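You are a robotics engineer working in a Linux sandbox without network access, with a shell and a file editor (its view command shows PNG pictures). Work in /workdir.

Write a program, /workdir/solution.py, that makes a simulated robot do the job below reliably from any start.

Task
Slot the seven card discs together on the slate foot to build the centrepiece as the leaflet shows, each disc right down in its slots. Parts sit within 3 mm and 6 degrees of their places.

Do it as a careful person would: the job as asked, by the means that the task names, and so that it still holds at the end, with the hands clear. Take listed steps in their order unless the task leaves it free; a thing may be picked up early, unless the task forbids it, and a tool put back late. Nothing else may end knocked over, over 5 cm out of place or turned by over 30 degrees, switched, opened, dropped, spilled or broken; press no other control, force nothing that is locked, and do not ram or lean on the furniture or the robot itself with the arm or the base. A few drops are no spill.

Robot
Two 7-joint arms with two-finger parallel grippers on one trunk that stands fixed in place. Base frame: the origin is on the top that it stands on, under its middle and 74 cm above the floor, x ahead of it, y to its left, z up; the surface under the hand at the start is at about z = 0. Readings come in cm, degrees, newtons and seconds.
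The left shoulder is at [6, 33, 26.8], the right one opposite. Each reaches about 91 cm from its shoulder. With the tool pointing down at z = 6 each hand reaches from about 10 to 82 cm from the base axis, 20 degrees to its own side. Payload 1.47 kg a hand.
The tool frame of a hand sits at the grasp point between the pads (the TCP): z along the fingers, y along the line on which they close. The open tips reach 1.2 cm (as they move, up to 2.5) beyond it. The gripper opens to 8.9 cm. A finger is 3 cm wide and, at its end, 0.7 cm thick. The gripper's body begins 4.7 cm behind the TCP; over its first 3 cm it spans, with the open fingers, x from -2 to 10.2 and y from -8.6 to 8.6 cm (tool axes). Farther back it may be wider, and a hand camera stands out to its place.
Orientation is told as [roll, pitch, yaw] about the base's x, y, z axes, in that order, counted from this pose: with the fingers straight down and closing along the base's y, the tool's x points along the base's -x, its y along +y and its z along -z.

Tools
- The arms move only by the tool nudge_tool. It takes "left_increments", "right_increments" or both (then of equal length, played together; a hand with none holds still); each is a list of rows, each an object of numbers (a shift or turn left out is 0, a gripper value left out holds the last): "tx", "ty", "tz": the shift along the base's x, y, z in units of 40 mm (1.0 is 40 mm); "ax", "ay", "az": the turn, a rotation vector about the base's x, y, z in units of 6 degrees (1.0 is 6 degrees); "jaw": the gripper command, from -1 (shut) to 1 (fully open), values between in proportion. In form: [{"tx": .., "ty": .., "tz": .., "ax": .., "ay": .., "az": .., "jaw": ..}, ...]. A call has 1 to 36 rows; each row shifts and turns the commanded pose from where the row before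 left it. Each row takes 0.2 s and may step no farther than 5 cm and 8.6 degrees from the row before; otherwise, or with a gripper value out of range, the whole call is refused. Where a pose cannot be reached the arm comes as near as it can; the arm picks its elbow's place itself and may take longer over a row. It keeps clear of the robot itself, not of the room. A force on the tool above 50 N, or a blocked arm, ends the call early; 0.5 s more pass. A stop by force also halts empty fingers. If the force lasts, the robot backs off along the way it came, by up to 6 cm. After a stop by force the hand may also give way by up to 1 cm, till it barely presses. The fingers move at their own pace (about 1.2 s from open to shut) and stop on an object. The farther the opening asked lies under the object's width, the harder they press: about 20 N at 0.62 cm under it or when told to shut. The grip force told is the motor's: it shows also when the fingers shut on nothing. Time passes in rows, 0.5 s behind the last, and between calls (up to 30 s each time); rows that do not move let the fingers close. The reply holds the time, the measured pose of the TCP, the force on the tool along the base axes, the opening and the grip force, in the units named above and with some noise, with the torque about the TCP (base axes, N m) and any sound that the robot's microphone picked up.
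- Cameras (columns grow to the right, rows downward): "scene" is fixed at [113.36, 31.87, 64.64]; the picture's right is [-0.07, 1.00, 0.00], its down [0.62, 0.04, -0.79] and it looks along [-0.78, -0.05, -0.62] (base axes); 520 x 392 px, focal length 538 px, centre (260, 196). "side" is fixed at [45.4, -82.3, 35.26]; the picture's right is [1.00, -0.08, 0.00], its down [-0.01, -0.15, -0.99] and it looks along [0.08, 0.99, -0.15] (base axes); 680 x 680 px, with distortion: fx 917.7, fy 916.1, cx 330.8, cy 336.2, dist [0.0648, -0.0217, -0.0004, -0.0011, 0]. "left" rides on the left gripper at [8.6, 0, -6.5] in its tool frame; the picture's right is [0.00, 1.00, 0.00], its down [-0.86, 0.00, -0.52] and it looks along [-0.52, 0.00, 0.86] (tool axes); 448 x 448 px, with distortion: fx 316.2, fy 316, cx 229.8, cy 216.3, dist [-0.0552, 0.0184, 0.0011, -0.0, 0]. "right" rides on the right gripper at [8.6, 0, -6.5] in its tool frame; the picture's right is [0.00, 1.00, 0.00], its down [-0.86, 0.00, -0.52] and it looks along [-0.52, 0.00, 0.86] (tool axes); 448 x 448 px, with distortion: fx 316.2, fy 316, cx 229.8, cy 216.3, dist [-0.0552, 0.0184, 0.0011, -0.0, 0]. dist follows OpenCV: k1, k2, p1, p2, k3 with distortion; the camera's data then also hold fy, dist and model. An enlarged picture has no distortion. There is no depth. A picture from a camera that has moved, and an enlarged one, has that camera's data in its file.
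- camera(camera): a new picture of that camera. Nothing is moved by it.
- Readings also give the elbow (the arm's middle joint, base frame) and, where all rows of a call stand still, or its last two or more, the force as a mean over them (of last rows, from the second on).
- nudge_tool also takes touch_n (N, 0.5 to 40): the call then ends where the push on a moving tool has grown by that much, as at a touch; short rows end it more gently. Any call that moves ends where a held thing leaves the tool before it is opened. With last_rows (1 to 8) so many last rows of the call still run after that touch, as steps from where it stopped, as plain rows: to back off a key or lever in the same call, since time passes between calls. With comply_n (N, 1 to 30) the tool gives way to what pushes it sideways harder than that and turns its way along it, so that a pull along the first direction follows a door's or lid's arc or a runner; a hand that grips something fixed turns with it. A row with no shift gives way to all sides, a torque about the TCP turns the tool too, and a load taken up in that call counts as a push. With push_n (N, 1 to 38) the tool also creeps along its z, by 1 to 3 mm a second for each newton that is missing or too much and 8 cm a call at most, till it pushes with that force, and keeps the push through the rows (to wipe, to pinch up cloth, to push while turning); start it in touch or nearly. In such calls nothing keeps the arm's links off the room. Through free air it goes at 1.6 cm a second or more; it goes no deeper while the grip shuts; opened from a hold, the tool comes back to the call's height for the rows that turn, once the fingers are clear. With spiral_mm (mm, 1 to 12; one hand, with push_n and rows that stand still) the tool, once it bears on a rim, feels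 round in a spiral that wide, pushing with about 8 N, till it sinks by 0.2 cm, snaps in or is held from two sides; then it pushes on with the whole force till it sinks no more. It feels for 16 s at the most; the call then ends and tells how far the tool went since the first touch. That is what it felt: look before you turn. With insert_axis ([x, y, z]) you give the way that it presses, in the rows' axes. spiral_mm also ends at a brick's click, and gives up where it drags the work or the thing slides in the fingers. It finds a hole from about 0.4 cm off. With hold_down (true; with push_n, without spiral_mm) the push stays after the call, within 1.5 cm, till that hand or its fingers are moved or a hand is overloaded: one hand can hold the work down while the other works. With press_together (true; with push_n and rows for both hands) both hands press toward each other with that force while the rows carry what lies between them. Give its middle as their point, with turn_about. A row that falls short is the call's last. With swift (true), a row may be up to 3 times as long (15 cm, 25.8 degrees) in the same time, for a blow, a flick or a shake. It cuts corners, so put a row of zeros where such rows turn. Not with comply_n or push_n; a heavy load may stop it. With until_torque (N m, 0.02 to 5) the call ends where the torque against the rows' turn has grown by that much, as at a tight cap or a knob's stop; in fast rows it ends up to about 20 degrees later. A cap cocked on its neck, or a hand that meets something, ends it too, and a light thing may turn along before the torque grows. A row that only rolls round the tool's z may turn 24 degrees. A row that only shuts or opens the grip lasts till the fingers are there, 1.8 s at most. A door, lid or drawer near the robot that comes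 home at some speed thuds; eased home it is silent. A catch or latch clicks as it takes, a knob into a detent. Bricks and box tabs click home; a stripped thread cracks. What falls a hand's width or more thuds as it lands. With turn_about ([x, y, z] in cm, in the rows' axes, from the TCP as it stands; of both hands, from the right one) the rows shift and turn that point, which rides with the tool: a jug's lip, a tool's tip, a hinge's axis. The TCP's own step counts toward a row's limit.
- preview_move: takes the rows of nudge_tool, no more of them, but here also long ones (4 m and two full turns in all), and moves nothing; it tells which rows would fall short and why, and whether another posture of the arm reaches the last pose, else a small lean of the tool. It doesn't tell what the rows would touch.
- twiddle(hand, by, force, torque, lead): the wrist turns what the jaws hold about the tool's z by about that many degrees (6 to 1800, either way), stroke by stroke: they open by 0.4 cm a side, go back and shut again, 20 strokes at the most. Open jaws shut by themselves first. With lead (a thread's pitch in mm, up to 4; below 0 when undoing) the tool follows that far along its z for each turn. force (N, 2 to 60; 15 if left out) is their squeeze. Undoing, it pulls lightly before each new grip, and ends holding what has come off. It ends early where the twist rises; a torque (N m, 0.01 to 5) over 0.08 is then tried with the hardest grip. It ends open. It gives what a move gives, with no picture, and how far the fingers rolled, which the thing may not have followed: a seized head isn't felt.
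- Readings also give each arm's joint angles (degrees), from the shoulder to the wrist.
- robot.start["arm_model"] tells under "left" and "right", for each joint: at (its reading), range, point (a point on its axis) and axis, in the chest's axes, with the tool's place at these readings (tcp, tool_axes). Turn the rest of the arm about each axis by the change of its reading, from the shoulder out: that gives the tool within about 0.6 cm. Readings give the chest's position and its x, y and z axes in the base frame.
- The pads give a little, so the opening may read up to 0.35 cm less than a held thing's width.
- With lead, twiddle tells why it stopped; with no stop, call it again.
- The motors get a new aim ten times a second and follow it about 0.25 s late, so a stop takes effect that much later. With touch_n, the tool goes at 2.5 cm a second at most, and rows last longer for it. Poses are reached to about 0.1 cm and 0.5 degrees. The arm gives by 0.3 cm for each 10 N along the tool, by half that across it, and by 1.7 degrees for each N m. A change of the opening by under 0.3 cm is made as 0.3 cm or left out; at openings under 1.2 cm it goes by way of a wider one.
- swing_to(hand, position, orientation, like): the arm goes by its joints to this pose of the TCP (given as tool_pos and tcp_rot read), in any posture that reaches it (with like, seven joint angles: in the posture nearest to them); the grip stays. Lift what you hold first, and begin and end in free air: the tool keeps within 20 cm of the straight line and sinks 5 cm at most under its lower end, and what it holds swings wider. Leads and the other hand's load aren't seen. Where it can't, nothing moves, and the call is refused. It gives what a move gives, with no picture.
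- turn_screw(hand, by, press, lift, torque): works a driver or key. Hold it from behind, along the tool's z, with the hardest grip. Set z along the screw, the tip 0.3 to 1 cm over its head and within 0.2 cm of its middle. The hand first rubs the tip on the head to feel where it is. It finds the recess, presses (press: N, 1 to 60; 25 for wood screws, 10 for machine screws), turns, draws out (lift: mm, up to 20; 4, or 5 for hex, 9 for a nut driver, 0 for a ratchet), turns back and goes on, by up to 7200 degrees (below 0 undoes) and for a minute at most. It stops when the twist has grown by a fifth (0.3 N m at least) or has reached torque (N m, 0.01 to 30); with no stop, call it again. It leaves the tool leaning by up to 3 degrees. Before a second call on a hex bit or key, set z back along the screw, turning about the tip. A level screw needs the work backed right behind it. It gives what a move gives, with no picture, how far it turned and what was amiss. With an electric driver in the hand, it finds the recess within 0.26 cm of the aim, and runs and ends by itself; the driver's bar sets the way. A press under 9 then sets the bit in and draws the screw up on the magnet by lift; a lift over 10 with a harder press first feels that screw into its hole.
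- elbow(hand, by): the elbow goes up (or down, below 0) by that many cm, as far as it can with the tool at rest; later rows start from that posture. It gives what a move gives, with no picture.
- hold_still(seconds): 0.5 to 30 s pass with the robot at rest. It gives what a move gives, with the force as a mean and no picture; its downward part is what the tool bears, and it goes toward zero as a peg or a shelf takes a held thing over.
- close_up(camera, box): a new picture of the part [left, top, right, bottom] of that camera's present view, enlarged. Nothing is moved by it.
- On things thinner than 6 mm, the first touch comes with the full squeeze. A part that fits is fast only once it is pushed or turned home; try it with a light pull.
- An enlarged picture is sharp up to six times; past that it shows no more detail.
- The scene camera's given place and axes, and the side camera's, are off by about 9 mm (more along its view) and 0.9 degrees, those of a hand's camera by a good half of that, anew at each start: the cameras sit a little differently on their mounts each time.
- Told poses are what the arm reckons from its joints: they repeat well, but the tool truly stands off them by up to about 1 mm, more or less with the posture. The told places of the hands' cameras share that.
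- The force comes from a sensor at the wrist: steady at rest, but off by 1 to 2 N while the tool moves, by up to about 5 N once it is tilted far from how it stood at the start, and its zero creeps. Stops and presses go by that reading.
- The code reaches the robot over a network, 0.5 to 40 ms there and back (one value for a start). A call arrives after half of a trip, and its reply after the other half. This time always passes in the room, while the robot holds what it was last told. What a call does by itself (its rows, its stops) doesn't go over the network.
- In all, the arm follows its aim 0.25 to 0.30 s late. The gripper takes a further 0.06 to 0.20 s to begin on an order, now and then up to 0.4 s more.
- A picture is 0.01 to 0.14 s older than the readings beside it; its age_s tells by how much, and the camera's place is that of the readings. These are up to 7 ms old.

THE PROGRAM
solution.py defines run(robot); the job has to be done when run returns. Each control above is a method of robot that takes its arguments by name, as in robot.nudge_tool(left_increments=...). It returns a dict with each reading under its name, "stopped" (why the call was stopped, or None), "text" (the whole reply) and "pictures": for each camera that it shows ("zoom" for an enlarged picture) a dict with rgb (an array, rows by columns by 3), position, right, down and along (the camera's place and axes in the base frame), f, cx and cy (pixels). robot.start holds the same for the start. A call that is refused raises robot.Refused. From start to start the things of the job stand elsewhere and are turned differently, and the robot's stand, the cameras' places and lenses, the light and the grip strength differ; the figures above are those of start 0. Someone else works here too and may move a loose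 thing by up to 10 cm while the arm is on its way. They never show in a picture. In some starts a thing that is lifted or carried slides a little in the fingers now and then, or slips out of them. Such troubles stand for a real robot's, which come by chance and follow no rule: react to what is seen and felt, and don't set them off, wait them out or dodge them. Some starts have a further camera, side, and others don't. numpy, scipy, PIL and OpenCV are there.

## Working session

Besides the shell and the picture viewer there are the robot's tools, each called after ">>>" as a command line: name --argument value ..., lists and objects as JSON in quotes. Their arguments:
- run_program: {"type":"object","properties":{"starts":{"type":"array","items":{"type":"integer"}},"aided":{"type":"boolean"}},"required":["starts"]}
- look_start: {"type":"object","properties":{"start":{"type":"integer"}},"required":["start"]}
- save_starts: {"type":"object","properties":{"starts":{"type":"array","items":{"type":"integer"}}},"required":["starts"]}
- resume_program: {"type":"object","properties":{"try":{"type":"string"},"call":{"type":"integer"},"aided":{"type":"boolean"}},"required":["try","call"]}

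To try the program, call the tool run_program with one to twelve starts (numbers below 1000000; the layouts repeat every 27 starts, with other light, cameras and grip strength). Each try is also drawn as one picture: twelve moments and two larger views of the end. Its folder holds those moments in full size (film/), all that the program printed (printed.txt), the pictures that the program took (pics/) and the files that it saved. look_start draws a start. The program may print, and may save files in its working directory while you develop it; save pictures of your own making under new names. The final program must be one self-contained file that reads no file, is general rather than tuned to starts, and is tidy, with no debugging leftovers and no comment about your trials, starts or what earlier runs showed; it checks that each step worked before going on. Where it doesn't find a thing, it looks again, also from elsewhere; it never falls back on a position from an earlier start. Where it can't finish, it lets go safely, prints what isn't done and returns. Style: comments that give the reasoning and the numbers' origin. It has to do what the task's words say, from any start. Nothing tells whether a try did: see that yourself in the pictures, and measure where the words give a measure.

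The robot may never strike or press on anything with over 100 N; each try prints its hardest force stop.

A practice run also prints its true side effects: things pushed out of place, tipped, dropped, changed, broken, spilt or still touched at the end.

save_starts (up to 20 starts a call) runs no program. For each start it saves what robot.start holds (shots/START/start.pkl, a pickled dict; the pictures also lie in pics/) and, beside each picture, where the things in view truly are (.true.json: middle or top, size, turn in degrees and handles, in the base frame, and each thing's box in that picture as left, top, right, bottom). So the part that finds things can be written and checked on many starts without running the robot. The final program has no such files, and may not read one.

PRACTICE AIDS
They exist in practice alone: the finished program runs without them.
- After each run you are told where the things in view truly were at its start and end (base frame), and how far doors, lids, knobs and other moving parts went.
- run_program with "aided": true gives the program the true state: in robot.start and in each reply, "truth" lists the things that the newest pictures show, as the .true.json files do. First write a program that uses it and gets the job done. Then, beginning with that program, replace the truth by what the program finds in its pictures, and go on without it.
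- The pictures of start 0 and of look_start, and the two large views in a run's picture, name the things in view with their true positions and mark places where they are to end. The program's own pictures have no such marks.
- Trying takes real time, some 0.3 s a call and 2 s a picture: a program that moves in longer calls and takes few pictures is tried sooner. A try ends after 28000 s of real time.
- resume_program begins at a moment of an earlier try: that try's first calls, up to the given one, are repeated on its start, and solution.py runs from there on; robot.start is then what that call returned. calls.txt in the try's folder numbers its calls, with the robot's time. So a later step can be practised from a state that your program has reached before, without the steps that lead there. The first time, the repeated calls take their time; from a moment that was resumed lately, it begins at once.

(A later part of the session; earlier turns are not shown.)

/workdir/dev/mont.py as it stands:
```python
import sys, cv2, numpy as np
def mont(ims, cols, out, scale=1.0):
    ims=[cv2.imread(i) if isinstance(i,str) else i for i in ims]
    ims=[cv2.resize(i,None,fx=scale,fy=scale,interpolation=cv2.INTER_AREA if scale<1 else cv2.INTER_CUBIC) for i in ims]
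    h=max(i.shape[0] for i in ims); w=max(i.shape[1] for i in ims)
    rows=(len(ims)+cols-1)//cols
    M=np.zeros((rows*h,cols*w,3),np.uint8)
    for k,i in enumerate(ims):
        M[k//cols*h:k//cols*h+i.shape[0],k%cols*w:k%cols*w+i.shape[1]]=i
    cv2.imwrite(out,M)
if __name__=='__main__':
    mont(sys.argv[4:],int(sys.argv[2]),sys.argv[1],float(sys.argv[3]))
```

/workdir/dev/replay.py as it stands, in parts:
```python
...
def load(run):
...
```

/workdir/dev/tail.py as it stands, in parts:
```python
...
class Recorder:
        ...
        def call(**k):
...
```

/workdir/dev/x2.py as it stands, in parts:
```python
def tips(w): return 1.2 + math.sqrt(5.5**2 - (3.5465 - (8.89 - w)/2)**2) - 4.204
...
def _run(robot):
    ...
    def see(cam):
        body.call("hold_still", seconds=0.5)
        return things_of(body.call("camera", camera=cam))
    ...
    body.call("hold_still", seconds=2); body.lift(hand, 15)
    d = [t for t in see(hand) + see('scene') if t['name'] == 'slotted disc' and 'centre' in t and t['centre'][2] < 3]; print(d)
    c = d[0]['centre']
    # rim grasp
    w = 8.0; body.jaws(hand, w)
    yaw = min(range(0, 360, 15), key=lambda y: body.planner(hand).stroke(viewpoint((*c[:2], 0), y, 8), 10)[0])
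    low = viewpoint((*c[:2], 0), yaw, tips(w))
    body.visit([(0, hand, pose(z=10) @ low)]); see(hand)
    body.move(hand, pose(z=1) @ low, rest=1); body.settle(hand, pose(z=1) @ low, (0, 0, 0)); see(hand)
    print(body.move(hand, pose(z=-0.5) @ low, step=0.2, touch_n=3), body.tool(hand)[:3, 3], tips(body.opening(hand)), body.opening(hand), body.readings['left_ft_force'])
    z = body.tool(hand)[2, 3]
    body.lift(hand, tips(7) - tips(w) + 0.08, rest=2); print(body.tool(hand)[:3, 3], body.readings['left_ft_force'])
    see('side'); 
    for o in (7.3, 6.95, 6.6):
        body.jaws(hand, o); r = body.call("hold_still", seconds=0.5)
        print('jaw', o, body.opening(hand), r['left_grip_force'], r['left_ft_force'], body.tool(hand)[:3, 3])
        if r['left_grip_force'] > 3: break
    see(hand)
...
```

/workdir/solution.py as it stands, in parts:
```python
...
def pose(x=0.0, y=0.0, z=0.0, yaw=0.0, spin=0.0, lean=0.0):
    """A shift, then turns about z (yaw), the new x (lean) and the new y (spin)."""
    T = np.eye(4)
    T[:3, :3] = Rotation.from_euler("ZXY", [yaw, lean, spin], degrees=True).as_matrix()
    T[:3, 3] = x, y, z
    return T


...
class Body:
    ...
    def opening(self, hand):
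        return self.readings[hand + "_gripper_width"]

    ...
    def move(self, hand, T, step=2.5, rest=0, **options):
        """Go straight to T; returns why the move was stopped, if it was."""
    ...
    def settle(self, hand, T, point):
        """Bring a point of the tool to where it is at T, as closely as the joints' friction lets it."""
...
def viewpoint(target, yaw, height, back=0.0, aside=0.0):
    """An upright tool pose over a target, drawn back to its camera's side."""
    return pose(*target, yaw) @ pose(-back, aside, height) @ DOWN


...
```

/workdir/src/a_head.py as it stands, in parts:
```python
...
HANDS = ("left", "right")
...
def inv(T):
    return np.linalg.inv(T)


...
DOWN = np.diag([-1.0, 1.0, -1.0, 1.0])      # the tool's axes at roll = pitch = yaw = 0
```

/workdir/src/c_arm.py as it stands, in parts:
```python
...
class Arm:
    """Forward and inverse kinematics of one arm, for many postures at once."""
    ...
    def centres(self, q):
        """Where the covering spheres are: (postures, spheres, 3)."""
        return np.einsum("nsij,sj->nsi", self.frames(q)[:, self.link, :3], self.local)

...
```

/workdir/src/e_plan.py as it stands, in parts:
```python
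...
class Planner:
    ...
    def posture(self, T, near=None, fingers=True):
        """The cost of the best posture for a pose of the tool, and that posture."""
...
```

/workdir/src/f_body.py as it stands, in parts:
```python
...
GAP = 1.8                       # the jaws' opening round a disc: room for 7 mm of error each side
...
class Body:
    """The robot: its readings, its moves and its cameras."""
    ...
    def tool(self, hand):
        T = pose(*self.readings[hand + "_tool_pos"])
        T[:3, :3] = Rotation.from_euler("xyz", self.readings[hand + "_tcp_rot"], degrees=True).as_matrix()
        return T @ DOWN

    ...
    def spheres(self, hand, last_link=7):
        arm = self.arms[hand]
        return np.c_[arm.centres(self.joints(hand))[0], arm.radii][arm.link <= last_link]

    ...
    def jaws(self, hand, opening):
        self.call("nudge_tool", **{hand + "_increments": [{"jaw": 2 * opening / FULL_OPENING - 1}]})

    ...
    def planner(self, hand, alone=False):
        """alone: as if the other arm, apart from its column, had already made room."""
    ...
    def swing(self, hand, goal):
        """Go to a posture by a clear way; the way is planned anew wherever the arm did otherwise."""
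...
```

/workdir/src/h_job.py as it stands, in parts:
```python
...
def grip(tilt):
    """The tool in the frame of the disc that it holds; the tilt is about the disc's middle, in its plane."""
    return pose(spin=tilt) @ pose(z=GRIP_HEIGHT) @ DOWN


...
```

View /workdir/view/a.jpg

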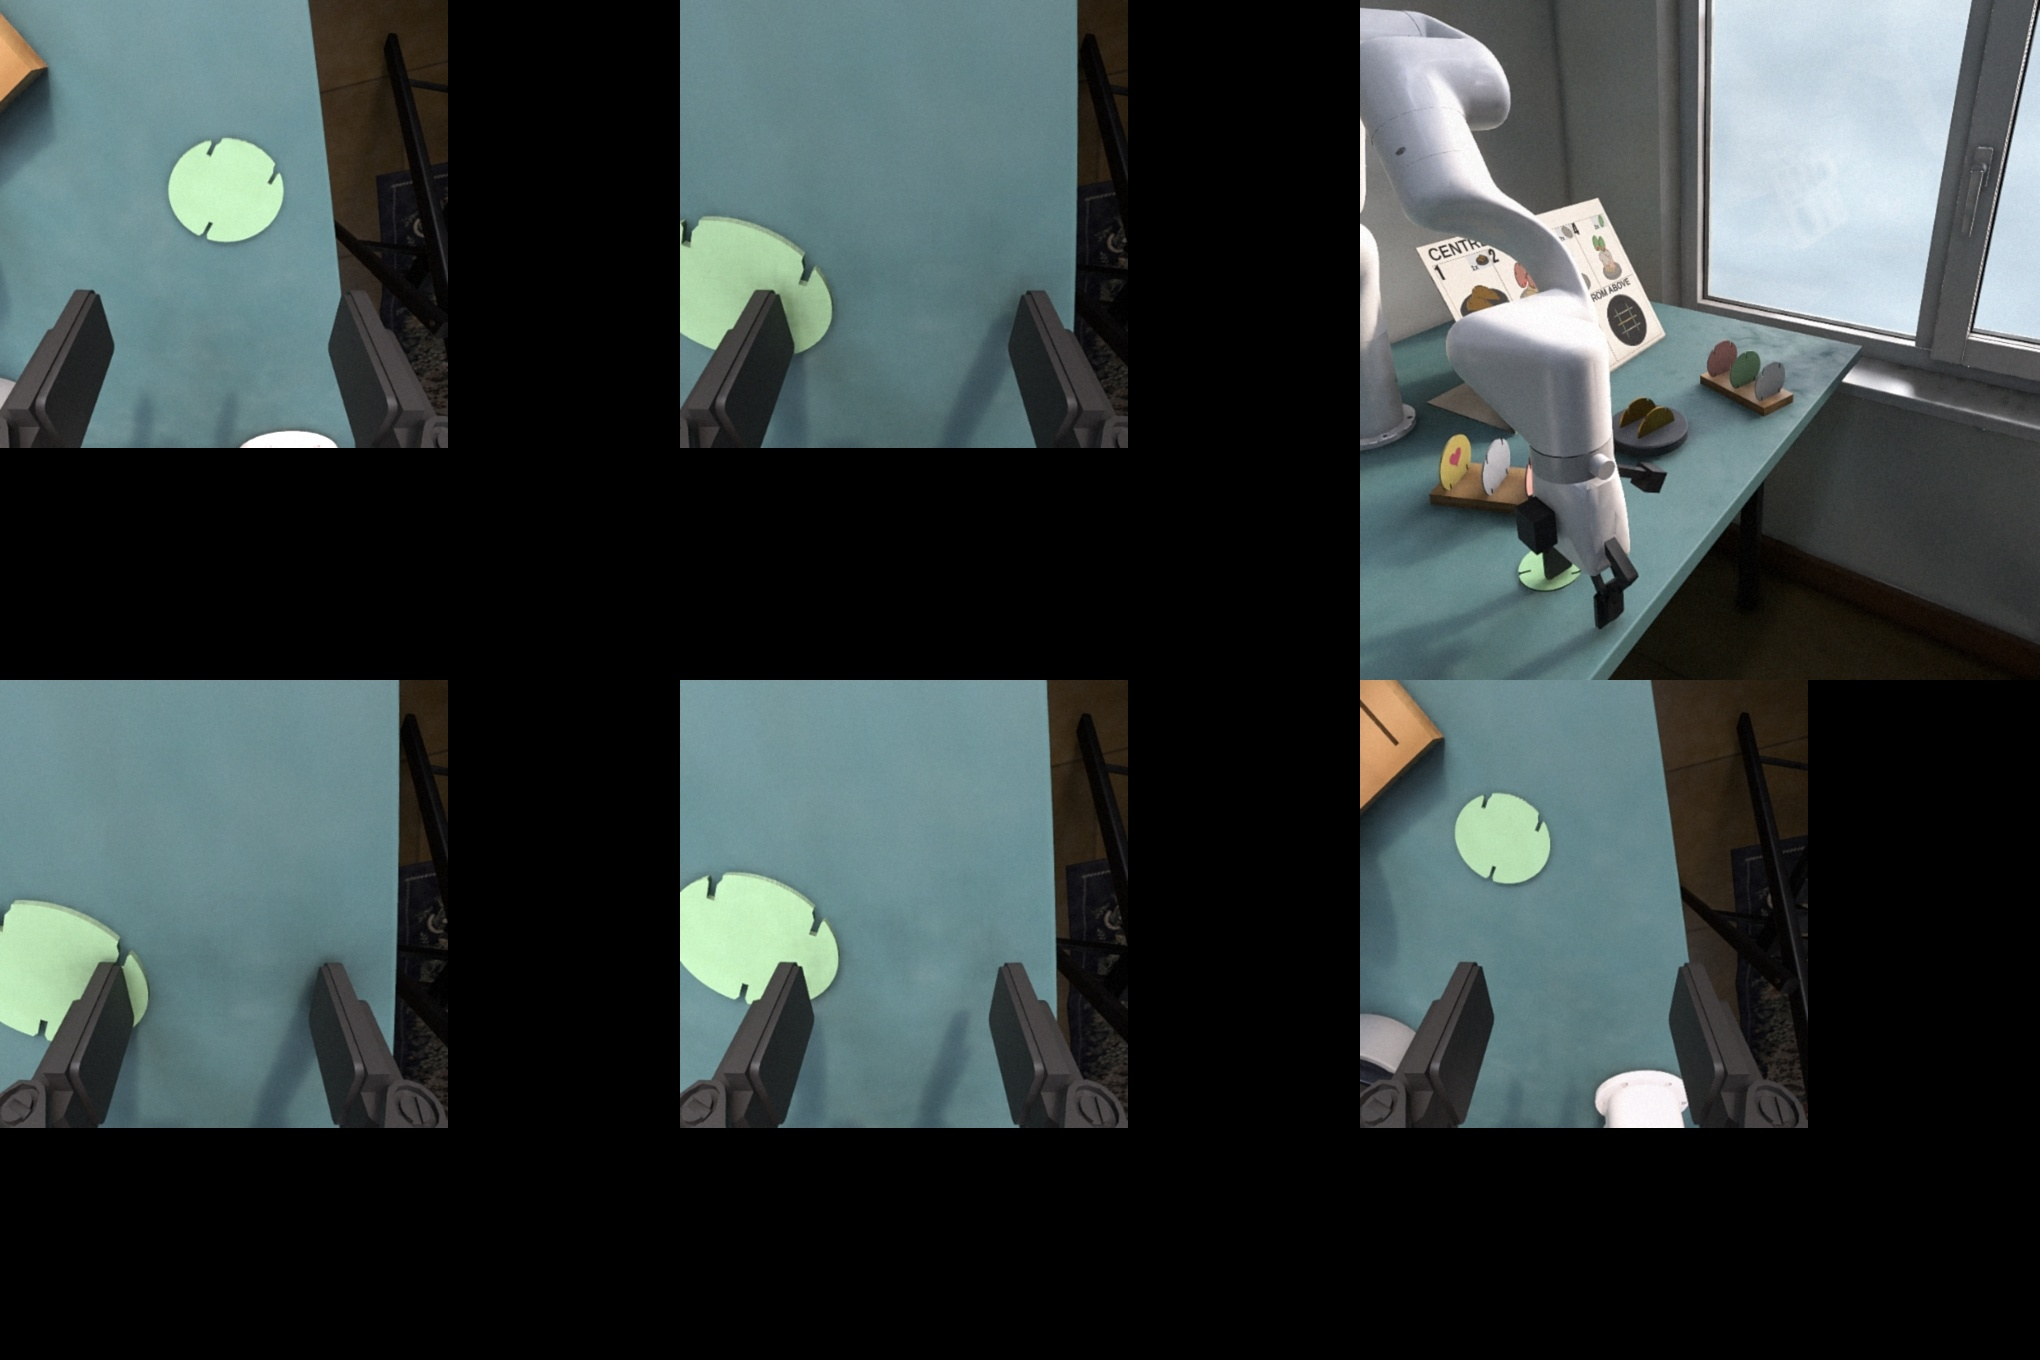

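```bash
cd /workdir; python3 - <<'E'
s=open('dev/x2.py').read()
s=s.replace("""    body.move(hand, pose(z=1) @ low, rest=1); body.settle(hand, pose(z=1) @ low, (0, 0, 0)); see(hand)
""","""    for _ in range(2):
        body.move(hand, pose(z=1) @ low, rest=1); body.settle(hand, pose(z=1) @ low, (0, 0, 0))
        c = [t for t in see(hand) if t['name'] == 'slotted disc' and 'centre' in t and t['centre'][2] < 3][0]['centre']; print(c)
        low = viewpoint((*c[:2], 0), yaw, tips(w))
""")
s+="""    print(body.call('nudge_tool', left_increments=[{'jaw': -1}])['text'][:0], body.opening(hand), body.readings['left_grip_force']); body.call("hold_still", seconds=2); print([t for t in see(hand) if t['name'] == 'slotted disc' and t['tilt'] > 40], body.opening(hand))
"""
open('dev/x2.py','w').write(s)
E
cat src/*.py dev/tail.py dev/x2.py > solution.py; python3 -c "import solution"
```

```text
(no output)
```

>>> run_program --starts '[3]' --aided true

```text
start 3: the program ran to its end; ended at 69 s after 55 calls; force stops 0; side effects: none; picture: runs/013_start3/film.png
truly, at the start (base frame, cm): slate foot middle [45.7, 20.3, 2.8], turned 30.0 degrees; slotted disc middle [29.8, 9.4, 4.2], turned 65.0 degrees; slotted disc middle [61.6, 34.2, 4.2], turned 27.0 degrees; slotted disc middle [24.8, 11.7, 4.2], turned 65.0 degrees; slotted disc middle [66.5, 24.4, 4.2], turned 27.0 degrees; slotted disc middle [34.8, 7.0, 4.2], turned 65.0 degrees; slotted disc middle [64.0, 29.3, 4.2], turned 27.0 degrees; slotted disc middle [19.9, 14.0, 4.2], turned 65.0 degrees; leaflet middle [34.6, 47.2, 13.3], turned 46.0 degrees; disc rack middle [27.4, 10.6, 0.8], turned 65.0 degrees; disc rack middle [64.1, 29.4, 0.8], turned 27.0 degrees
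truly, at the end (base frame, cm): slate foot middle [45.7, 20.3, 2.8], turned 30.0 degrees; slotted disc middle [29.8, 9.4, 4.2], turned 65.0 degrees; slotted disc middle [61.6, 34.2, 4.2], turned 27.0 degrees; slotted disc middle [24.8, 11.7, 4.2], turned 65.0 degrees; slotted disc middle [66.5, 24.4, 4.2], turned 27.0 degrees; slotted disc middle [41.3, -8.4, 0.1], turned 88.0 degrees; slotted disc middle [64.0, 29.3, 4.2], turned 27.0 degrees; slotted disc middle [19.8, 14.0, 4.2], turned 65.0 degrees; disc rack middle [27.4, 10.6, 0.8], turned 65.0 degrees
   swing off 5 [30. -5.  0. 90.  0. 95.  0.] [-8. -0.  7.  0.  1.  0. -1.]
grip 0.24
   swing off 13 [ 90. -20.   0. 105.   0.  95.   0.] [-5.  0.  4.  0.  1.  0. -1.]
drop from [38.83 -8.04 11.51] 0.24
[{'name': 'slotted disc', 'centre': [40.9, -8.1, 0.1], 'size': [7.0, 0.2, 7.0], 'yaw': 87.0, 'tilt': 90, 'foot_top_z': [0.0, 0.2]}, {'name': 'slotted disc', 'centre': [40.9, -8.1, 0.1], 'size': [7.0, 0.2, 7.0], 'yaw': 87.0, 'tilt': 90, 'foot_top_z': [0.0, 0.2]}]
[40.9, -8.1, 0.1]
[40.9, -8.1, 0.1]
stopped in row 8 (left hand): the force on the tool changed by as much as was asked; the commanded pose now lies on the row's line, as far along as the tool got [40.9  -8.06  1.63] 1.5516950896652428 7.96 [-0.2, 0.0, 1.1]
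[40.9  -8.01  2.01] [-0.1, 0.0, -0.1]
jaw 7.3 7.32 0.0 [0.0, 0.0, -0.2] [40.91 -8.02  2.01]
jaw 6.95 6.96 0.5 [0.2, 0.0, 0.0] [40.91 -8.02  2.01]
jaw 6.6 6.64 0.4 [-0.2, 0.4, 0.6] [40.9  -8.02  2.04]
None 6.64
[{'name': 'slotted disc', 'centre': [41.3, -8.4, 0.1], 'size': [7.0, 0.2, 7.0], 'yaw': 88.0, 'tilt': 90, 'foot_top_z': [0.0, 0.2]}]
None 6.64
[{'name': 'slotted disc', 'centre': [41.3, -8.4, 0.1], 'size': [7.0, 0.2, 7.0], 'yaw': 88.0, 'tilt': 90, 'foot_top_z': [0.0, 0.2]}] [40.93 -7.98 16.04] 0.1
 0.0 19.3
[{'name': 'slotted disc', 'centre': [41.3, -8.4, 0.1], 'size': [7.0, 0.2, 7.0], 'yaw': 88.0, 'tilt': 90, 'foot_top_z': [0.0, 0.2]}] 0.0
calls 55
```

```bash
cd /workdir; sed -n 28,56p runs/013_start3/calls.txt | tr '\n' ';'; cat > solution.py <<'E'
import numpy as np
def run(robot):
    print([k for k in robot.start])
    def st(tag, r): print(tag, r['left_tool_pos'], r['left_tcp_rot'], r['left_gripper_width'], r['left_grip_force'], r['left_ft_force'], r['stopped'])
    def disc():
        r = robot.camera(camera='left'); print([(t['centre'], t['tilt']) for t in r['truth']['things'] if t['name'] == 'slotted disc' and t['tilt'] > 30] if isinstance(r['truth'], dict) else [(t['centre'], t['tilt']) for t in r['truth'] if t['name'] == 'slotted disc' and t['tilt'] > 30])
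    jaw = lambda w: 2 * w / 8.9 - 1
    st('j', robot.nudge_tool(left_increments=[{'jaw': jaw(7.4)}]))
    st('t', robot.nudge_tool(left_increments=[{'tz': -0.05}] * 10, touch_n=3))
    robot.close_up(camera='left', box=[40, 260, 140, 360]); robot.close_up(camera='side', box=[200,500,400,700][:3]+[680])
    for w in (7.0, 6.7, 6.4):
        st(w, robot.nudge_tool(left_increments=[{'jaw': jaw(w)}]))
        r = robot.hold_still(seconds=0.5); st('h', r); disc()
        if r['left_grip_force'] > 4: break
    st('up', robot.nudge_tool(left_increments=[{'tz': 0.1}] * 5)); disc()
    st('up', robot.nudge_tool(left_increments=[{'tz': 0.5}] * 5)); disc()
E
```

```text
28 43.1 s nudge_tool;29 44.1 s hold_still;30 44.1 s camera;31 45.1 s nudge_tool;32 46.1 s hold_still;33 46.2 s camera;34 48.2 s nudge_tool;35 49.4 s nudge_tool;36 50.4 s hold_still;37 50.5 s camera;38 51.6 s nudge_tool;39 52.7 s hold_still;40 53.9 s nudge_tool;41 55.0 s hold_still;42 56.4 s nudge_tool;43 57.5 s hold_still;44 58.5 s hold_still;45 58.5 s camera;46 59.9 s nudge_tool;47 60.9 s hold_still;48 61.0 s camera;49 62.5 s nudge_tool;50 63.6 s hold_still;51 63.6 s camera;52 65.4 s nudge_tool;53 67.9 s hold_still;54 68.9 s hold_still;55 69.0 s camera;
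```

>>> resume_program --try "013_start3" --call 33 --aided true

```text
start 3: the program ran to its end; ended at 57 s after 14 calls; force stops 0; side effects: cp green1 is still touched; picture: runs/014_start3/film.png
truly, at the start (base frame, cm): slate foot middle [45.7, 20.3, 2.8], turned 30.0 degrees; slotted disc middle [29.8, 9.4, 4.2], turned 65.0 degrees; slotted disc middle [61.6, 34.2, 4.2], turned 27.0 degrees; slotted disc middle [24.8, 11.7, 4.2], turned 65.0 degrees; slotted disc middle [66.5, 24.4, 4.2], turned 27.0 degrees; slotted disc middle [34.8, 7.0, 4.2], turned 65.0 degrees; slotted disc middle [64.0, 29.3, 4.2], turned 27.0 degrees; slotted disc middle [19.9, 14.0, 4.2], turned 65.0 degrees; leaflet middle [34.6, 47.2, 13.3], turned 46.0 degrees; disc rack middle [27.4, 10.6, 0.8], turned 65.0 degrees; disc rack middle [64.1, 29.4, 0.8], turned 27.0 degrees
truly, at the end (base frame, cm): slate foot middle [45.7, 20.3, 2.8], turned 30.0 degrees; slotted disc middle [29.8, 9.4, 4.2], turned 65.0 degrees; slotted disc middle [61.6, 34.2, 4.2], turned 27.0 degrees; slotted disc middle [24.8, 11.7, 4.2], turned 65.0 degrees; slotted disc middle [66.5, 24.4, 4.2], turned 27.0 degrees; slotted disc middle [40.8, -8.1, 12.0], turned 87.0 degrees; slotted disc middle [64.0, 29.3, 4.2], turned 27.0 degrees; slotted disc middle [19.8, 14.0, 4.2], turned 65.0 degrees; disc rack middle [27.4, 10.6, 0.8], turned 65.0 degrees
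['stopped', 'text', 'time', 'left_tool_pos', 'left_tcp_rot', 'left_ft_force', 'left_moment', 'left_gripper_width', 'left_grip_force', 'left_joint angles', 'left_elbow', 'right_tool_pos', 'right_tcp_rot', 'right_ft_force', 'right_moment', 'right_gripper_width', 'right_grip_force', 'right_joint angles', 'right_elbow', 'chest position', 'chest axes', 'taken', 'truth', 'pictures', 'arm_model']
j [40.92, -8.0, 2.53] [0.2, 0.1, 59.8] 7.32 0.2 [-0.1, 0.3, 0.2] None
t [40.93, -8.07, 1.86] [0.3, 0.0, 59.8] 7.36 0.2 [-0.3, 0.3, 0.8] stopped in row 6 (left hand): the force on the tool changed by as much as was asked; the commanded pose now lies on the row's line, as far along as the tool got
7.0 [40.92, -8.07, 1.93] [0.3, 0.0, 59.8] 6.96 1.2 [0.3, -0.9, 2.3] None
h [40.91, -8.06, 1.93] [0.3, 0.0, 59.8] 7.0 0.7 [0.4, -1.1, 2.6] None
[([40.9, -8.1, 0.1], 90)]
6.7 [40.92, -8.06, 1.95] [0.5, 0.0, 59.8] 6.96 17.4 [-0.4, -0.1, 3.7] None
h [40.92, -8.06, 1.95] [0.5, 0.0, 59.8] 6.96 17.4 [-0.2, -0.1, 3.6] None
[([40.9, -8.1, 0.1], 90)]
up [40.88, -8.04, 3.84] [0.3, 0.0, 59.8] 6.96 16.8 [-0.2, 0.1, -0.1] None
[([40.8, -8.1, 2.0], 90)]
up [40.88, -8.03, 13.79] [0.4, 0.0, 59.8] 6.96 16.8 [-0.1, 0.1, -0.2] None
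[([40.8, -8.1, 12.0], 90)]
```

```bash
cd /workdir; cat > dev/x3.py <<'E'

def things_of(reply):
    tr = reply['truth']; return tr['things'] if isinstance(tr, dict) else tr
def _run(robot):
    body = Body.__new__(Body)
    body.robot, body.things, body.readings = robot, [], dict(robot.start)
    body.arms = {hand: Arm(robot.start["arm_model"][hand], robot.start["chest position"]) for hand in HANDS}
    body.first_places = [np.array([70, 30]), np.array([70, -30])]; body.floor = 10
    def st(tag):
        r = body.call('camera', camera='side'); body.call('camera', camera='left'); body.call('camera', camera='right')
        print(tag, [(body.opening(h), body.readings[h + '_grip_force'], body.readings[h + '_ft_force']) for h in HANDS], [(t['centre'], t['tilt']) for t in things_of(r) if t['name'] == 'slotted disc' and t['centre'][2] > 8])
    held = pose(z=1.83, lean=90) @ pose(spin=-90)      # disc in giver's tool: disc z = tool -x
    print(held.round(2))
    if held[0, 2] > 0: held = held @ pose(spin=180)
    best = []
    for x, y, yaw, lean, spin, flip in itertools.product((40,), (-5,), range(0, 360, 30), (-45, 45), (0,), (0, 180)):
        D = pose(x, y, 25, yaw, spin, lean)
        a, b = D @ inv(held), D @ pose(yaw=flip) @ grip(0)
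        ca, qa = body.planner('left', alone=True).posture(a); cb, qb = body.planner('right', alone=True).posture(b)
        if ca + cb < np.inf:
            A, B = body.arms['left'], body.arms['right']
            gap = (cdist(A.centres(qa)[0, :-1], B.centres(qb)[0, :-1]) - A.radii[:-1, None] - B.radii[:-1]).min()
            best.append((ca + cb + 5 * max(0, 3 - gap), gap, yaw, lean, flip, a, b, qa, qb))
    best.sort(key=lambda e: e[0]); print([np.round(e[:5], 1) for e in best[:5]])
    a, b, qa, qb = best[0][5:]
    body.swing('left', qa); body.move('left', a, rest=1); st('giver')
    back = b @ pose(z=-10)
    body.swing('right', body.planner('right').posture(back, qb)[1]); body.move('right', back, rest=1); st('taker')
    print(body.move('right', b, touch_n=5, rest=2), body.tool('right')[:3, 3] - b[:3, 3], body.readings['text'][:300]); st('in')
    body.jaws('right', 0); st('shut')
    body.jaws('left', 8.0); body.move('left', body.tool('left') @ pose(z=-8)); st('away')
    # second handover: left takes it by the faces from the side
    D = body.tool('right') @ inv(grip(0))
    body.jaws('left', GAP)
    best = []
    for ang, flip in itertools.product((-180, -135, -100, -90, 90, 100, 135), (0, 180)):
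        a = D @ pose(spin=ang) @ pose(z=1.3) @ pose(yaw=flip) @ grip(0)
        ca, qa = body.planner('left', alone=True).posture(a)
        if ca < np.inf:
            gap = (cdist(A.centres(qa)[0, :-1], body.spheres('right')[:-1, :3]) - A.radii[:-1, None] - B.radii[:-1]).min()
            best.append((ca + 20 * max(0, 1 - gap), gap, ang, flip, a, qa))
    best.sort(key=lambda e: e[0]); print([np.round(e[:4], 1) for e in best[:8]])
    a, qa = best[0][4:]; back = a @ pose(z=-10)
    body.swing('left', body.planner('left').posture(back, qa)[1]); body.move('left', back, rest=1); st('taker')
    print(body.move('left', a, touch_n=5, rest=2), body.tool('left')[:3, 3] - a[:3, 3], body.readings['text'][:300]); st('in')
    body.jaws('left', 0); st('shut')
    body.jaws('right', GAP); body.move('right', body.tool('right') @ pose(z=-8)); st('away')
E
cat src/*.py dev/tail.py dev/x3.py | sed 's/^    try:\n        _run//' > solution.py; python3 -c "import solution"; cat runs/014_start3/calls.txt | tail -3
```

```text
45 55.1 s camera
46 56.7 s nudge_tool
47 56.7 s camera
```

>>> resume_program --try "014_start3" --call 47 --aided true

```text
start 3: the program ran to its end; ended at 62 s after 6 calls; force stops 0; side effects: cp green1 is still touched; picture: runs/015_start3/film.png
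truly, at the start (base frame, cm): slate foot middle [45.7, 20.3, 2.8], turned 30.0 degrees; slotted disc middle [29.8, 9.4, 4.2], turned 65.0 degrees; slotted disc middle [61.6, 34.2, 4.2], turned 27.0 degrees; slotted disc middle [24.8, 11.7, 4.2], turned 65.0 degrees; slotted disc middle [66.5, 24.4, 4.2], turned 27.0 degrees; slotted disc middle [34.8, 7.0, 4.2], turned 65.0 degrees; slotted disc middle [64.0, 29.3, 4.2], turned 27.0 degrees; slotted disc middle [19.9, 14.0, 4.2], turned 65.0 degrees; leaflet middle [34.6, 47.2, 13.3], turned 46.0 degrees; disc rack middle [27.4, 10.6, 0.8], turned 65.0 degrees; disc rack middle [64.1, 29.4, 0.8], turned 27.0 degrees
truly, at the end (base frame, cm): slate foot middle [45.7, 20.3, 2.8], turned 30.0 degrees; slotted disc middle [29.8, 9.4, 4.2], turned 65.0 degrees; slotted disc middle [61.6, 34.2, 4.2], turned 27.0 degrees; slotted disc middle [24.8, 11.7, 4.2], turned 65.0 degrees; slotted disc middle [66.5, 24.4, 4.2], turned 27.0 degrees; slotted disc middle [39.8, -5.0, 24.8], turned 33.0 degrees; slotted disc middle [64.0, 29.3, 4.2], turned 27.0 degrees; slotted disc middle [19.8, 14.0, 4.2], turned 65.0 degrees; disc rack middle [27.4, 10.6, 0.8], turned 65.0 degrees
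[[ 0.    0.   -1.    0.  ]
 [-1.    0.   -0.    0.  ]
 [ 0.    1.    0.    1.83]
 [ 0.    0.    0.    1.  ]]
[array([  5.3,   4.7, 270. , -45. ,   0. ]), array([  5.8,   4.7, 120. , -45. , 180. ]), array([  5.9,   4.7,  90. , -45. , 180. ]), array([  6. ,   4.7, 120. , -45. ,   0. ]), array([  6.1,   4.7, 270. , -45. , 180. ])]
giver [(6.96, 15.5, [0.2, 0.5, 0.1]), (1.72, 0.1, [-0.3, 0.0, 0.0])] [([39.8, -5.0, 24.8], 73)]
Traceback (most recent call last):
  File "solution.py", line 1447, in run
    _run(rec)
    ~~~~^^^^^
  File "solution.py", line 1481, in _run
    body.swing('right', body.planner('right').posture(back, qb)[1]); body.move('right', back, rest=1); st('taker')
    ~~~~~~~~~~^^^^^^^^^^^^^^^^^^^^^^^^^^^^^^^^^^^^^^^^^^^^^^^^^^^^^
  File "solution.py", line 751, in swing
    way = way or self.planner(hand).way(self.joints(hand), goal, refused)
                 ~~~~~~~~~~~~~~~~~~~~~~^^^^^^^^^^^^^^^^^^^^^^^^^^^^^^^^^^
  File "solution.py", line 636, in way
    margin = min(2.0, self.clearance(np.array([start, goal])).min() - 0.3)
                                     ~~~~~~~~^^^^^^^^^^^^^^^
ValueError: setting an array element with a sequence. The requested array has an inhomogeneous shape after 1 dimensions. The detected shape was (2,) + inhomogeneous part.

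calls 6
```

```bash
cd /workdir; ls runs/015_start3/pics; python3 dev/mont.py view/a.jpg 3 0.8 $(ls runs/015_start3/pics/*.png | tail -3); python3 - <<'E'
import pickle
st,L=pickle.load(open('runs/015_start3/log.pkl','rb'))
for n,k,r in L: print(n,k if n=='swing_to' else '',r.get('left_tcp_rot'),r.get('time'),[t for t in r.get('truth',{}).get('things',[]) if t['name']=='slotted disc' and t['centre'][2]>8] if isinstance(r.get('truth'),dict) else [t for t in r.get('truth',[]) if t['name']=='slotted disc' and t['centre'][2]>8])
E
```

```text
060_left.json
060_left.png
064_side.json
064_side.png
065_left.json
065_left.png
066_right.json
066_right.png
swing_to {'hand': 'left', 'position': [41.05455912154008, -7.700687916067201, 43.36951112389251], 'orientation': [-8.197803482482032, -14.771200077060982, 34.66588928602437], 'like': [48.133419517508806, 7.43553878039766, 8.678953903961792, 77.53774196874726, -15.948702606717362, 87.07586995009552, -90.0431518706676]} [-8.1, -14.5, 34.7] 58.8 [{'name': 'slotted disc', 'centre': [41.5, -7.7, 41.6], 'size': [7.0, 0.2, 7.0], 'yaw': 59.0, 'tilt': 76, 'foot_top_z': [40.1, 43.1]}]
swing_to {'hand': 'left', 'position': [38.70599459042858, -4.999999999999992, 26.294005409571383], 'orientation': [-1.3168194714395412e-14, -45.0, -3.3119351822441564e-14], 'like': [60.61459032722235, -7.3889627048599635, 1.5919019248849462, 130.17255521812103, -56.15536068342936, 48.59154171306716, -82.0]} [-0.3, -45.1, 0.3] 60.5 [{'name': 'slotted disc', 'centre': [40.0, -5.0, 24.9], 'size': [7.0, 0.2, 7.0], 'yaw': 33.0, 'tilt': 72, 'foot_top_z': [21.6, 28.3]}]
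nudge_tool  [0.5, -45.1, -0.2] 61.5 [{'name': 'slotted disc', 'centre': [39.8, -5.0, 24.8], 'size': [7.0, 0.2, 7.0], 'yaw': 33.0, 'tilt': 73, 'foot_top_z': [21.5, 28.2]}]
camera  None None [{'name': 'slotted disc', 'centre': [39.8, -5.0, 24.8], 'size': [7.0, 0.2, 7.0], 'yaw': 33.0, 'tilt': 73, 'foot_top_z': [21.5, 28.2]}]
camera  None None [{'name': 'slotted disc', 'centre': [39.8, -5.0, 24.8], 'size': [7.0, 0.2, 7.0], 'yaw': 33.0, 'tilt': 73, 'foot_top_z': [21.5, 28.2]}]
camera  None None [{'name': 'slotted disc', 'centre': [39.8, -5.0, 24.8], 'size': [7.0, 0.2, 7.0], 'yaw': 33.0, 'tilt': 73, 'foot_top_z': [21.5, 28.2]}]
```

View /workdir/view/a.jpg

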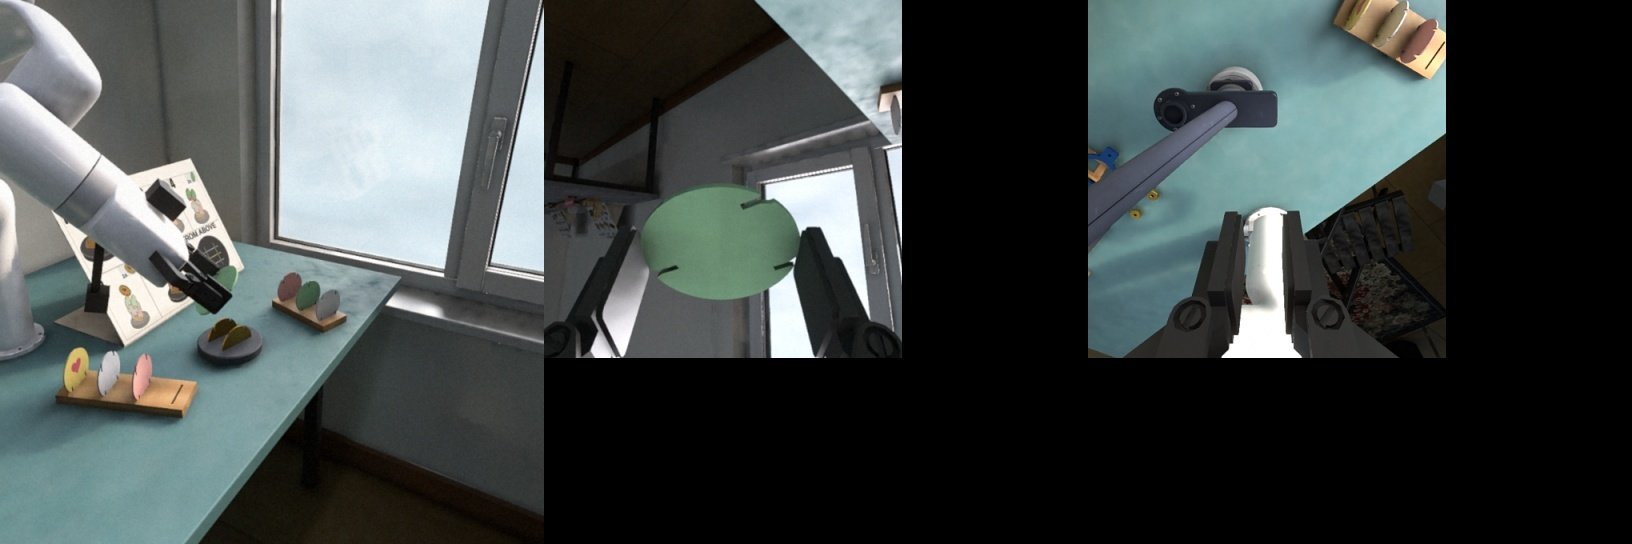

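```bash
cd /workdir; python3 - <<'E'
s=open('dev/x3.py').read()
s=s.replace("body.swing('right', body.planner('right').posture(back, qb)[1])","raw('right', body.planner('right', alone=True).posture(back, qb)[1])")
s=s.replace("body.swing('left', body.planner('left').posture(back, qa)[1])","raw('left', body.planner('left', alone=True).posture(back, qa)[1])")
s=s.replace("    held = pose(z=1.83","""    def raw(hand, q):
        try: body.swing(hand, q)
        except NoWay:
            T = body.arms[hand].tool(q); print('raw')
            body.call("swing_to", hand=hand, position=T[:3, 3].tolist(), orientation=Rotation.from_matrix((T @ DOWN)[:3, :3]).as_euler("xyz", degrees=True).tolist(), like=q.tolist())
    held = pose(z=1.83""").replace("pose(z=-10)","pose(z=-12)").replace("body.floor = 10","body.floor = 5")
open('dev/x3.py','w').write(s)
E
cat src/*.py dev/tail.py dev/x3.py > solution.py; python3 -c "import solution"
```

```text
(no output)
```

>>> resume_program --try "014_start3" --call 47 --aided true

```text
start 3: the program ran to its end; ended at 60 s after 5 calls; force stops 0; side effects: cp green1 is still touched; picture: runs/016_start3/film.png
truly, at the start (base frame, cm): slate foot middle [45.7, 20.3, 2.8], turned 30.0 degrees; slotted disc middle [29.8, 9.4, 4.2], turned 65.0 degrees; slotted disc middle [61.6, 34.2, 4.2], turned 27.0 degrees; slotted disc middle [24.8, 11.7, 4.2], turned 65.0 degrees; slotted disc middle [66.5, 24.4, 4.2], turned 27.0 degrees; slotted disc middle [34.8, 7.0, 4.2], turned 65.0 degrees; slotted disc middle [64.0, 29.3, 4.2], turned 27.0 degrees; slotted disc middle [19.9, 14.0, 4.2], turned 65.0 degrees; leaflet middle [34.6, 47.2, 13.3], turned 46.0 degrees; disc rack middle [27.4, 10.6, 0.8], turned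 65.0 degrees; disc rack middle [64.1, 29.4, 0.8], turned 27.0 degrees
truly, at the end (base frame, cm): slate foot middle [45.7, 20.3, 2.8], turned 30.0 degrees; slotted disc middle [29.8, 9.4, 4.2], turned 65.0 degrees; slotted disc middle [61.6, 34.2, 4.2], turned 27.0 degrees; slotted disc middle [24.8, 11.7, 4.2], turned 65.0 degrees; slotted disc middle [66.5, 24.4, 4.2], turned 27.0 degrees; slotted disc middle [39.9, -4.9, 24.9], turned 35.0 degrees; slotted disc middle [64.0, 29.3, 4.2], turned 27.0 degrees; slotted disc middle [19.8, 14.0, 4.2], turned 65.0 degrees; disc rack middle [27.4, 10.6, 0.8], turned 65.0 degrees
[[ 0.    0.   -1.    0.  ]
 [-1.    0.   -0.    0.  ]
 [ 0.    1.    0.    1.83]
 [ 0.    0.    0.    1.  ]]
[array([  5.3,   4.7, 270. , -45. ,   0. ]), array([  5.8,   4.7, 120. , -45. , 180. ]), array([  5.9,   4.7,  90. , -45. , 180. ]), array([  6. ,   4.7, 120. , -45. ,   0. ]), array([  6.1,   4.7, 270. , -45. , 180. ])]
   swing off 1 [ 61.  -7.   2. 130. -56.  49. -82.] [-7. -0.  6.  0.  1. -1. -0.]
giver [(6.96, 15.9, [0.0, 0.3, 0.1]), (1.72, 0.1, [-0.3, 0.0, 0.0])] [([39.9, -4.9, 24.9], 71)]
Traceback (most recent call last):
  File "solution.py", line 1447, in run
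    _run(rec)
    ~~~~^^^^^
  File "solution.py", line 1486, in _run
    raw('right', body.planner('right', alone=True).posture(back, qb)[1]); body.move('right', back, rest=1); st('taker')
    ~~~^^^^^^^^^^^^^^^^^^^^^^^^^^^^^^^^^^^^^^^^^^^^^^^^^^^^^^^^^^^^^^^^^
  File "solution.py", line 1466, in raw
    try: body.swing(hand, q)
         ~~~~~~~~~~^^^^^^^^^
  File "solution.py", line 751, in swing
    way = way or self.planner(hand).way(self.joints(hand), goal, refused)
                 ~~~~~~~~~~~~~~~~~~~~~~^^^^^^^^^^^^^^^^^^^^^^^^^^^^^^^^^^
  File "solution.py", line 636, in way
    margin = min(2.0, self.clearance(np.array([start, goal])).min() - 0.3)
                                     ~~~~~~~~^^^^^^^^^^^^^^^
ValueError: setting an array element with a sequence. The requested array has an inhomogeneous shape after 1 dimensions. The detected shape was (2,) + inhomogeneous part.

calls 5
```

```bash
cd /workdir; python3 - <<'E'
s=open('dev/x3.py').read()
s=s.replace("        if ca + cb < np.inf:","        if cb < np.inf: cb += body.planner('right', alone=True).posture(b @ pose(z=-12), qb)[0]\n        if ca + cb < np.inf:")
s=s.replace("        if ca < np.inf:","        if ca < np.inf: ca += body.planner('left', alone=True).posture(a @ pose(z=-12), qa)[0]\n        if ca < np.inf:")
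open('dev/x3.py','w').write(s)
E
cat src/*.py dev/tail.py dev/x3.py > solution.py; python3 - <<'E'
import sys,pickle; sys.path.insert(0,'/workdir')
import solution as S
st,L=pickle.load(open('/workdir/runs/016_start3/log.pkl','rb'))
class F:
    start=st
    class Refused(Exception): pass
    def __getattr__(s,n):
        def f(**k): raise SystemExit('first call')
        return f
S._run(F())
E
```

```text
[[ 0.    0.   -1.    0.  ]
 [-1.    0.   -0.    0.  ]
 [ 0.    1.    0.    1.83]
 [ 0.    0.    0.    1.  ]]
[array([ 12.9,   4.7, 240. , -45. ,   0. ]), array([ 13.3,   4.7,  90. , -45. , 180. ]), array([ 13.8,   4.7, 210. , -45. ,   0. ]), array([ 14.1,   4.7, 180. , -45. ,   0. ]), array([ 17.5,   4.7, 240. , -45. , 180. ])]first call
```

>>> resume_program --try "014_start3" --call 47 --aided true

```text
start 3: the program ran to its end; ended at 99 s after 46 calls; force stops 0; side effects: cp green1 is still touched; picture: runs/017_start3/film.png
truly, at the start (base frame, cm): slate foot middle [45.7, 20.3, 2.8], turned 30.0 degrees; slotted disc middle [29.8, 9.4, 4.2], turned 65.0 degrees; slotted disc middle [61.6, 34.2, 4.2], turned 27.0 degrees; slotted disc middle [24.8, 11.7, 4.2], turned 65.0 degrees; slotted disc middle [66.5, 24.4, 4.2], turned 27.0 degrees; slotted disc middle [34.8, 7.0, 4.2], turned 65.0 degrees; slotted disc middle [64.0, 29.3, 4.2], turned 27.0 degrees; slotted disc middle [19.9, 14.0, 4.2], turned 65.0 degrees; leaflet middle [34.6, 47.2, 13.3], turned 46.0 degrees; disc rack middle [27.4, 10.6, 0.8], turned 65.0 degrees; disc rack middle [64.1, 29.4, 0.8], turned 27.0 degrees
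truly, at the end (base frame, cm): slate foot middle [45.7, 20.3, 2.8], turned 30.0 degrees; slotted disc middle [29.8, 9.4, 4.2], turned 65.0 degrees; slotted disc middle [61.6, 34.2, 4.2], turned 27.0 degrees; slotted disc middle [24.8, 11.7, 4.2], turned 65.0 degrees; slotted disc middle [66.5, 24.4, 4.2], turned 27.0 degrees; slotted disc middle [40.0, -4.9, 24.9], turned 6.0 degrees; slotted disc middle [64.0, 29.3, 4.2], turned 27.0 degrees; slotted disc middle [19.8, 14.0, 4.2], turned 65.0 degrees; disc rack middle [27.4, 10.6, 0.8], turned 65.0 degrees
[[ 0.    0.   -1.    0.  ]
 [-1.    0.   -0.    0.  ]
 [ 0.    1.    0.    1.83]
 [ 0.    0.    0.    1.  ]]
[array([ 12.9,   4.7, 240. , -45. ,   0. ]), array([ 13.3,   4.7,  90. , -45. , 180. ]), array([ 13.8,   4.7, 210. , -45. ,   0. ]), array([ 14.1,   4.7, 180. , -45. ,   0. ]), array([ 17.5,   4.7, 240. , -45. , 180. ])]
giver [(6.96, 15.8, [0.0, 0.0, 0.1]), (1.72, 0.0, [-0.3, 0.1, 0.1])] [([39.9, -4.9, 24.9], 71)]
taker [(6.96, 16.6, [0.1, 0.3, 0.4]), (1.76, 0.0, [0.2, -0.4, 0.3])] [([39.9, -4.9, 24.9], 71)]
None [ 0.007 -0.005  0.001] time: 72.3
left_tool_pos: [38.84, -4.39, 26.3]
left_tcp_rot: [-0.2, -45.1, -29.8]
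left_ft_force: [0.1, 0.3, 0.2]
left_mean force: [0.0, 0.21, 0.31]
left_moment: [0.0, 0.03, -0.03]
left_gripper_width: 6.96
left_grip_force: 16.8
left_joint angles: [44.2, -15.8, 3.6, 143.5, -53.9, 14.4, -113.5]
left_el
in [(6.96, 16.8, [0.1, 0.3, 0.2]), (1.72, 0.0, [0.2, -0.6, 0.2])] [([39.9, -4.9, 24.9], 71)]
shut [(6.96, 16.3, [0.1, -0.1, 0.0]), (0.24, 20.9, [0.0, -0.2, 0.5])] [([40.0, -4.9, 24.9], 71)]
away [(7.96, 0.1, [-0.1, 0.4, 0.2]), (0.24, 21.3, [0.1, -0.5, -0.1])] [([39.9, -4.9, 24.9], 71)]
[array([ 11.4,   2.9, -90. ,   0. ]), array([  12.6,    5.4, -100. ,    0. ]), array([  36.7,   -0.2, -100. ,  180. ]), array([ 83.2,  -2.6, -90. , 180. ])]
taker [(1.8, 0.0, [0.0, 0.8, 0.3]), (0.24, 20.9, [0.3, -0.7, 0.1])] [([39.9, -4.9, 24.9], 71)]
None [-0.044 -0.05   0.043] time: 94.9
left_tool_pos: [41.98, -1.6, 25.03]
left_tcp_rot: [-90.3, -45.1, -30.2]
left_ft_force: [0.0, 0.9, 0.2]
left_mean force: [0.02, 0.87, 0.21]
left_moment: [0.04, -0.03, 0.07]
left_gripper_width: 1.8
left_grip_force: 0.1
left_joint angles: [9.4, 24.8, 4.9, 113.8, 76.3, 99.5, 85.6]
left_elbow:
in [(1.8, 0.1, [0.0, 0.9, 0.2]), (0.24, 21.1, [0.0, -0.5, 0.0])] [([39.9, -4.9, 24.9], 71)]
shut [(0.24, 20.7, [-0.4, 1.7, 1.5]), (0.24, 20.9, [1.0, -1.5, 0.3])] [([39.9, -4.9, 24.9], 71)]
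away [(0.24, 21.2, [0.0, 1.0, 0.3]), (1.8, 0.0, [0.2, -0.3, -0.1])] [([40.0, -4.9, 24.9], 71)]
calls 46
```

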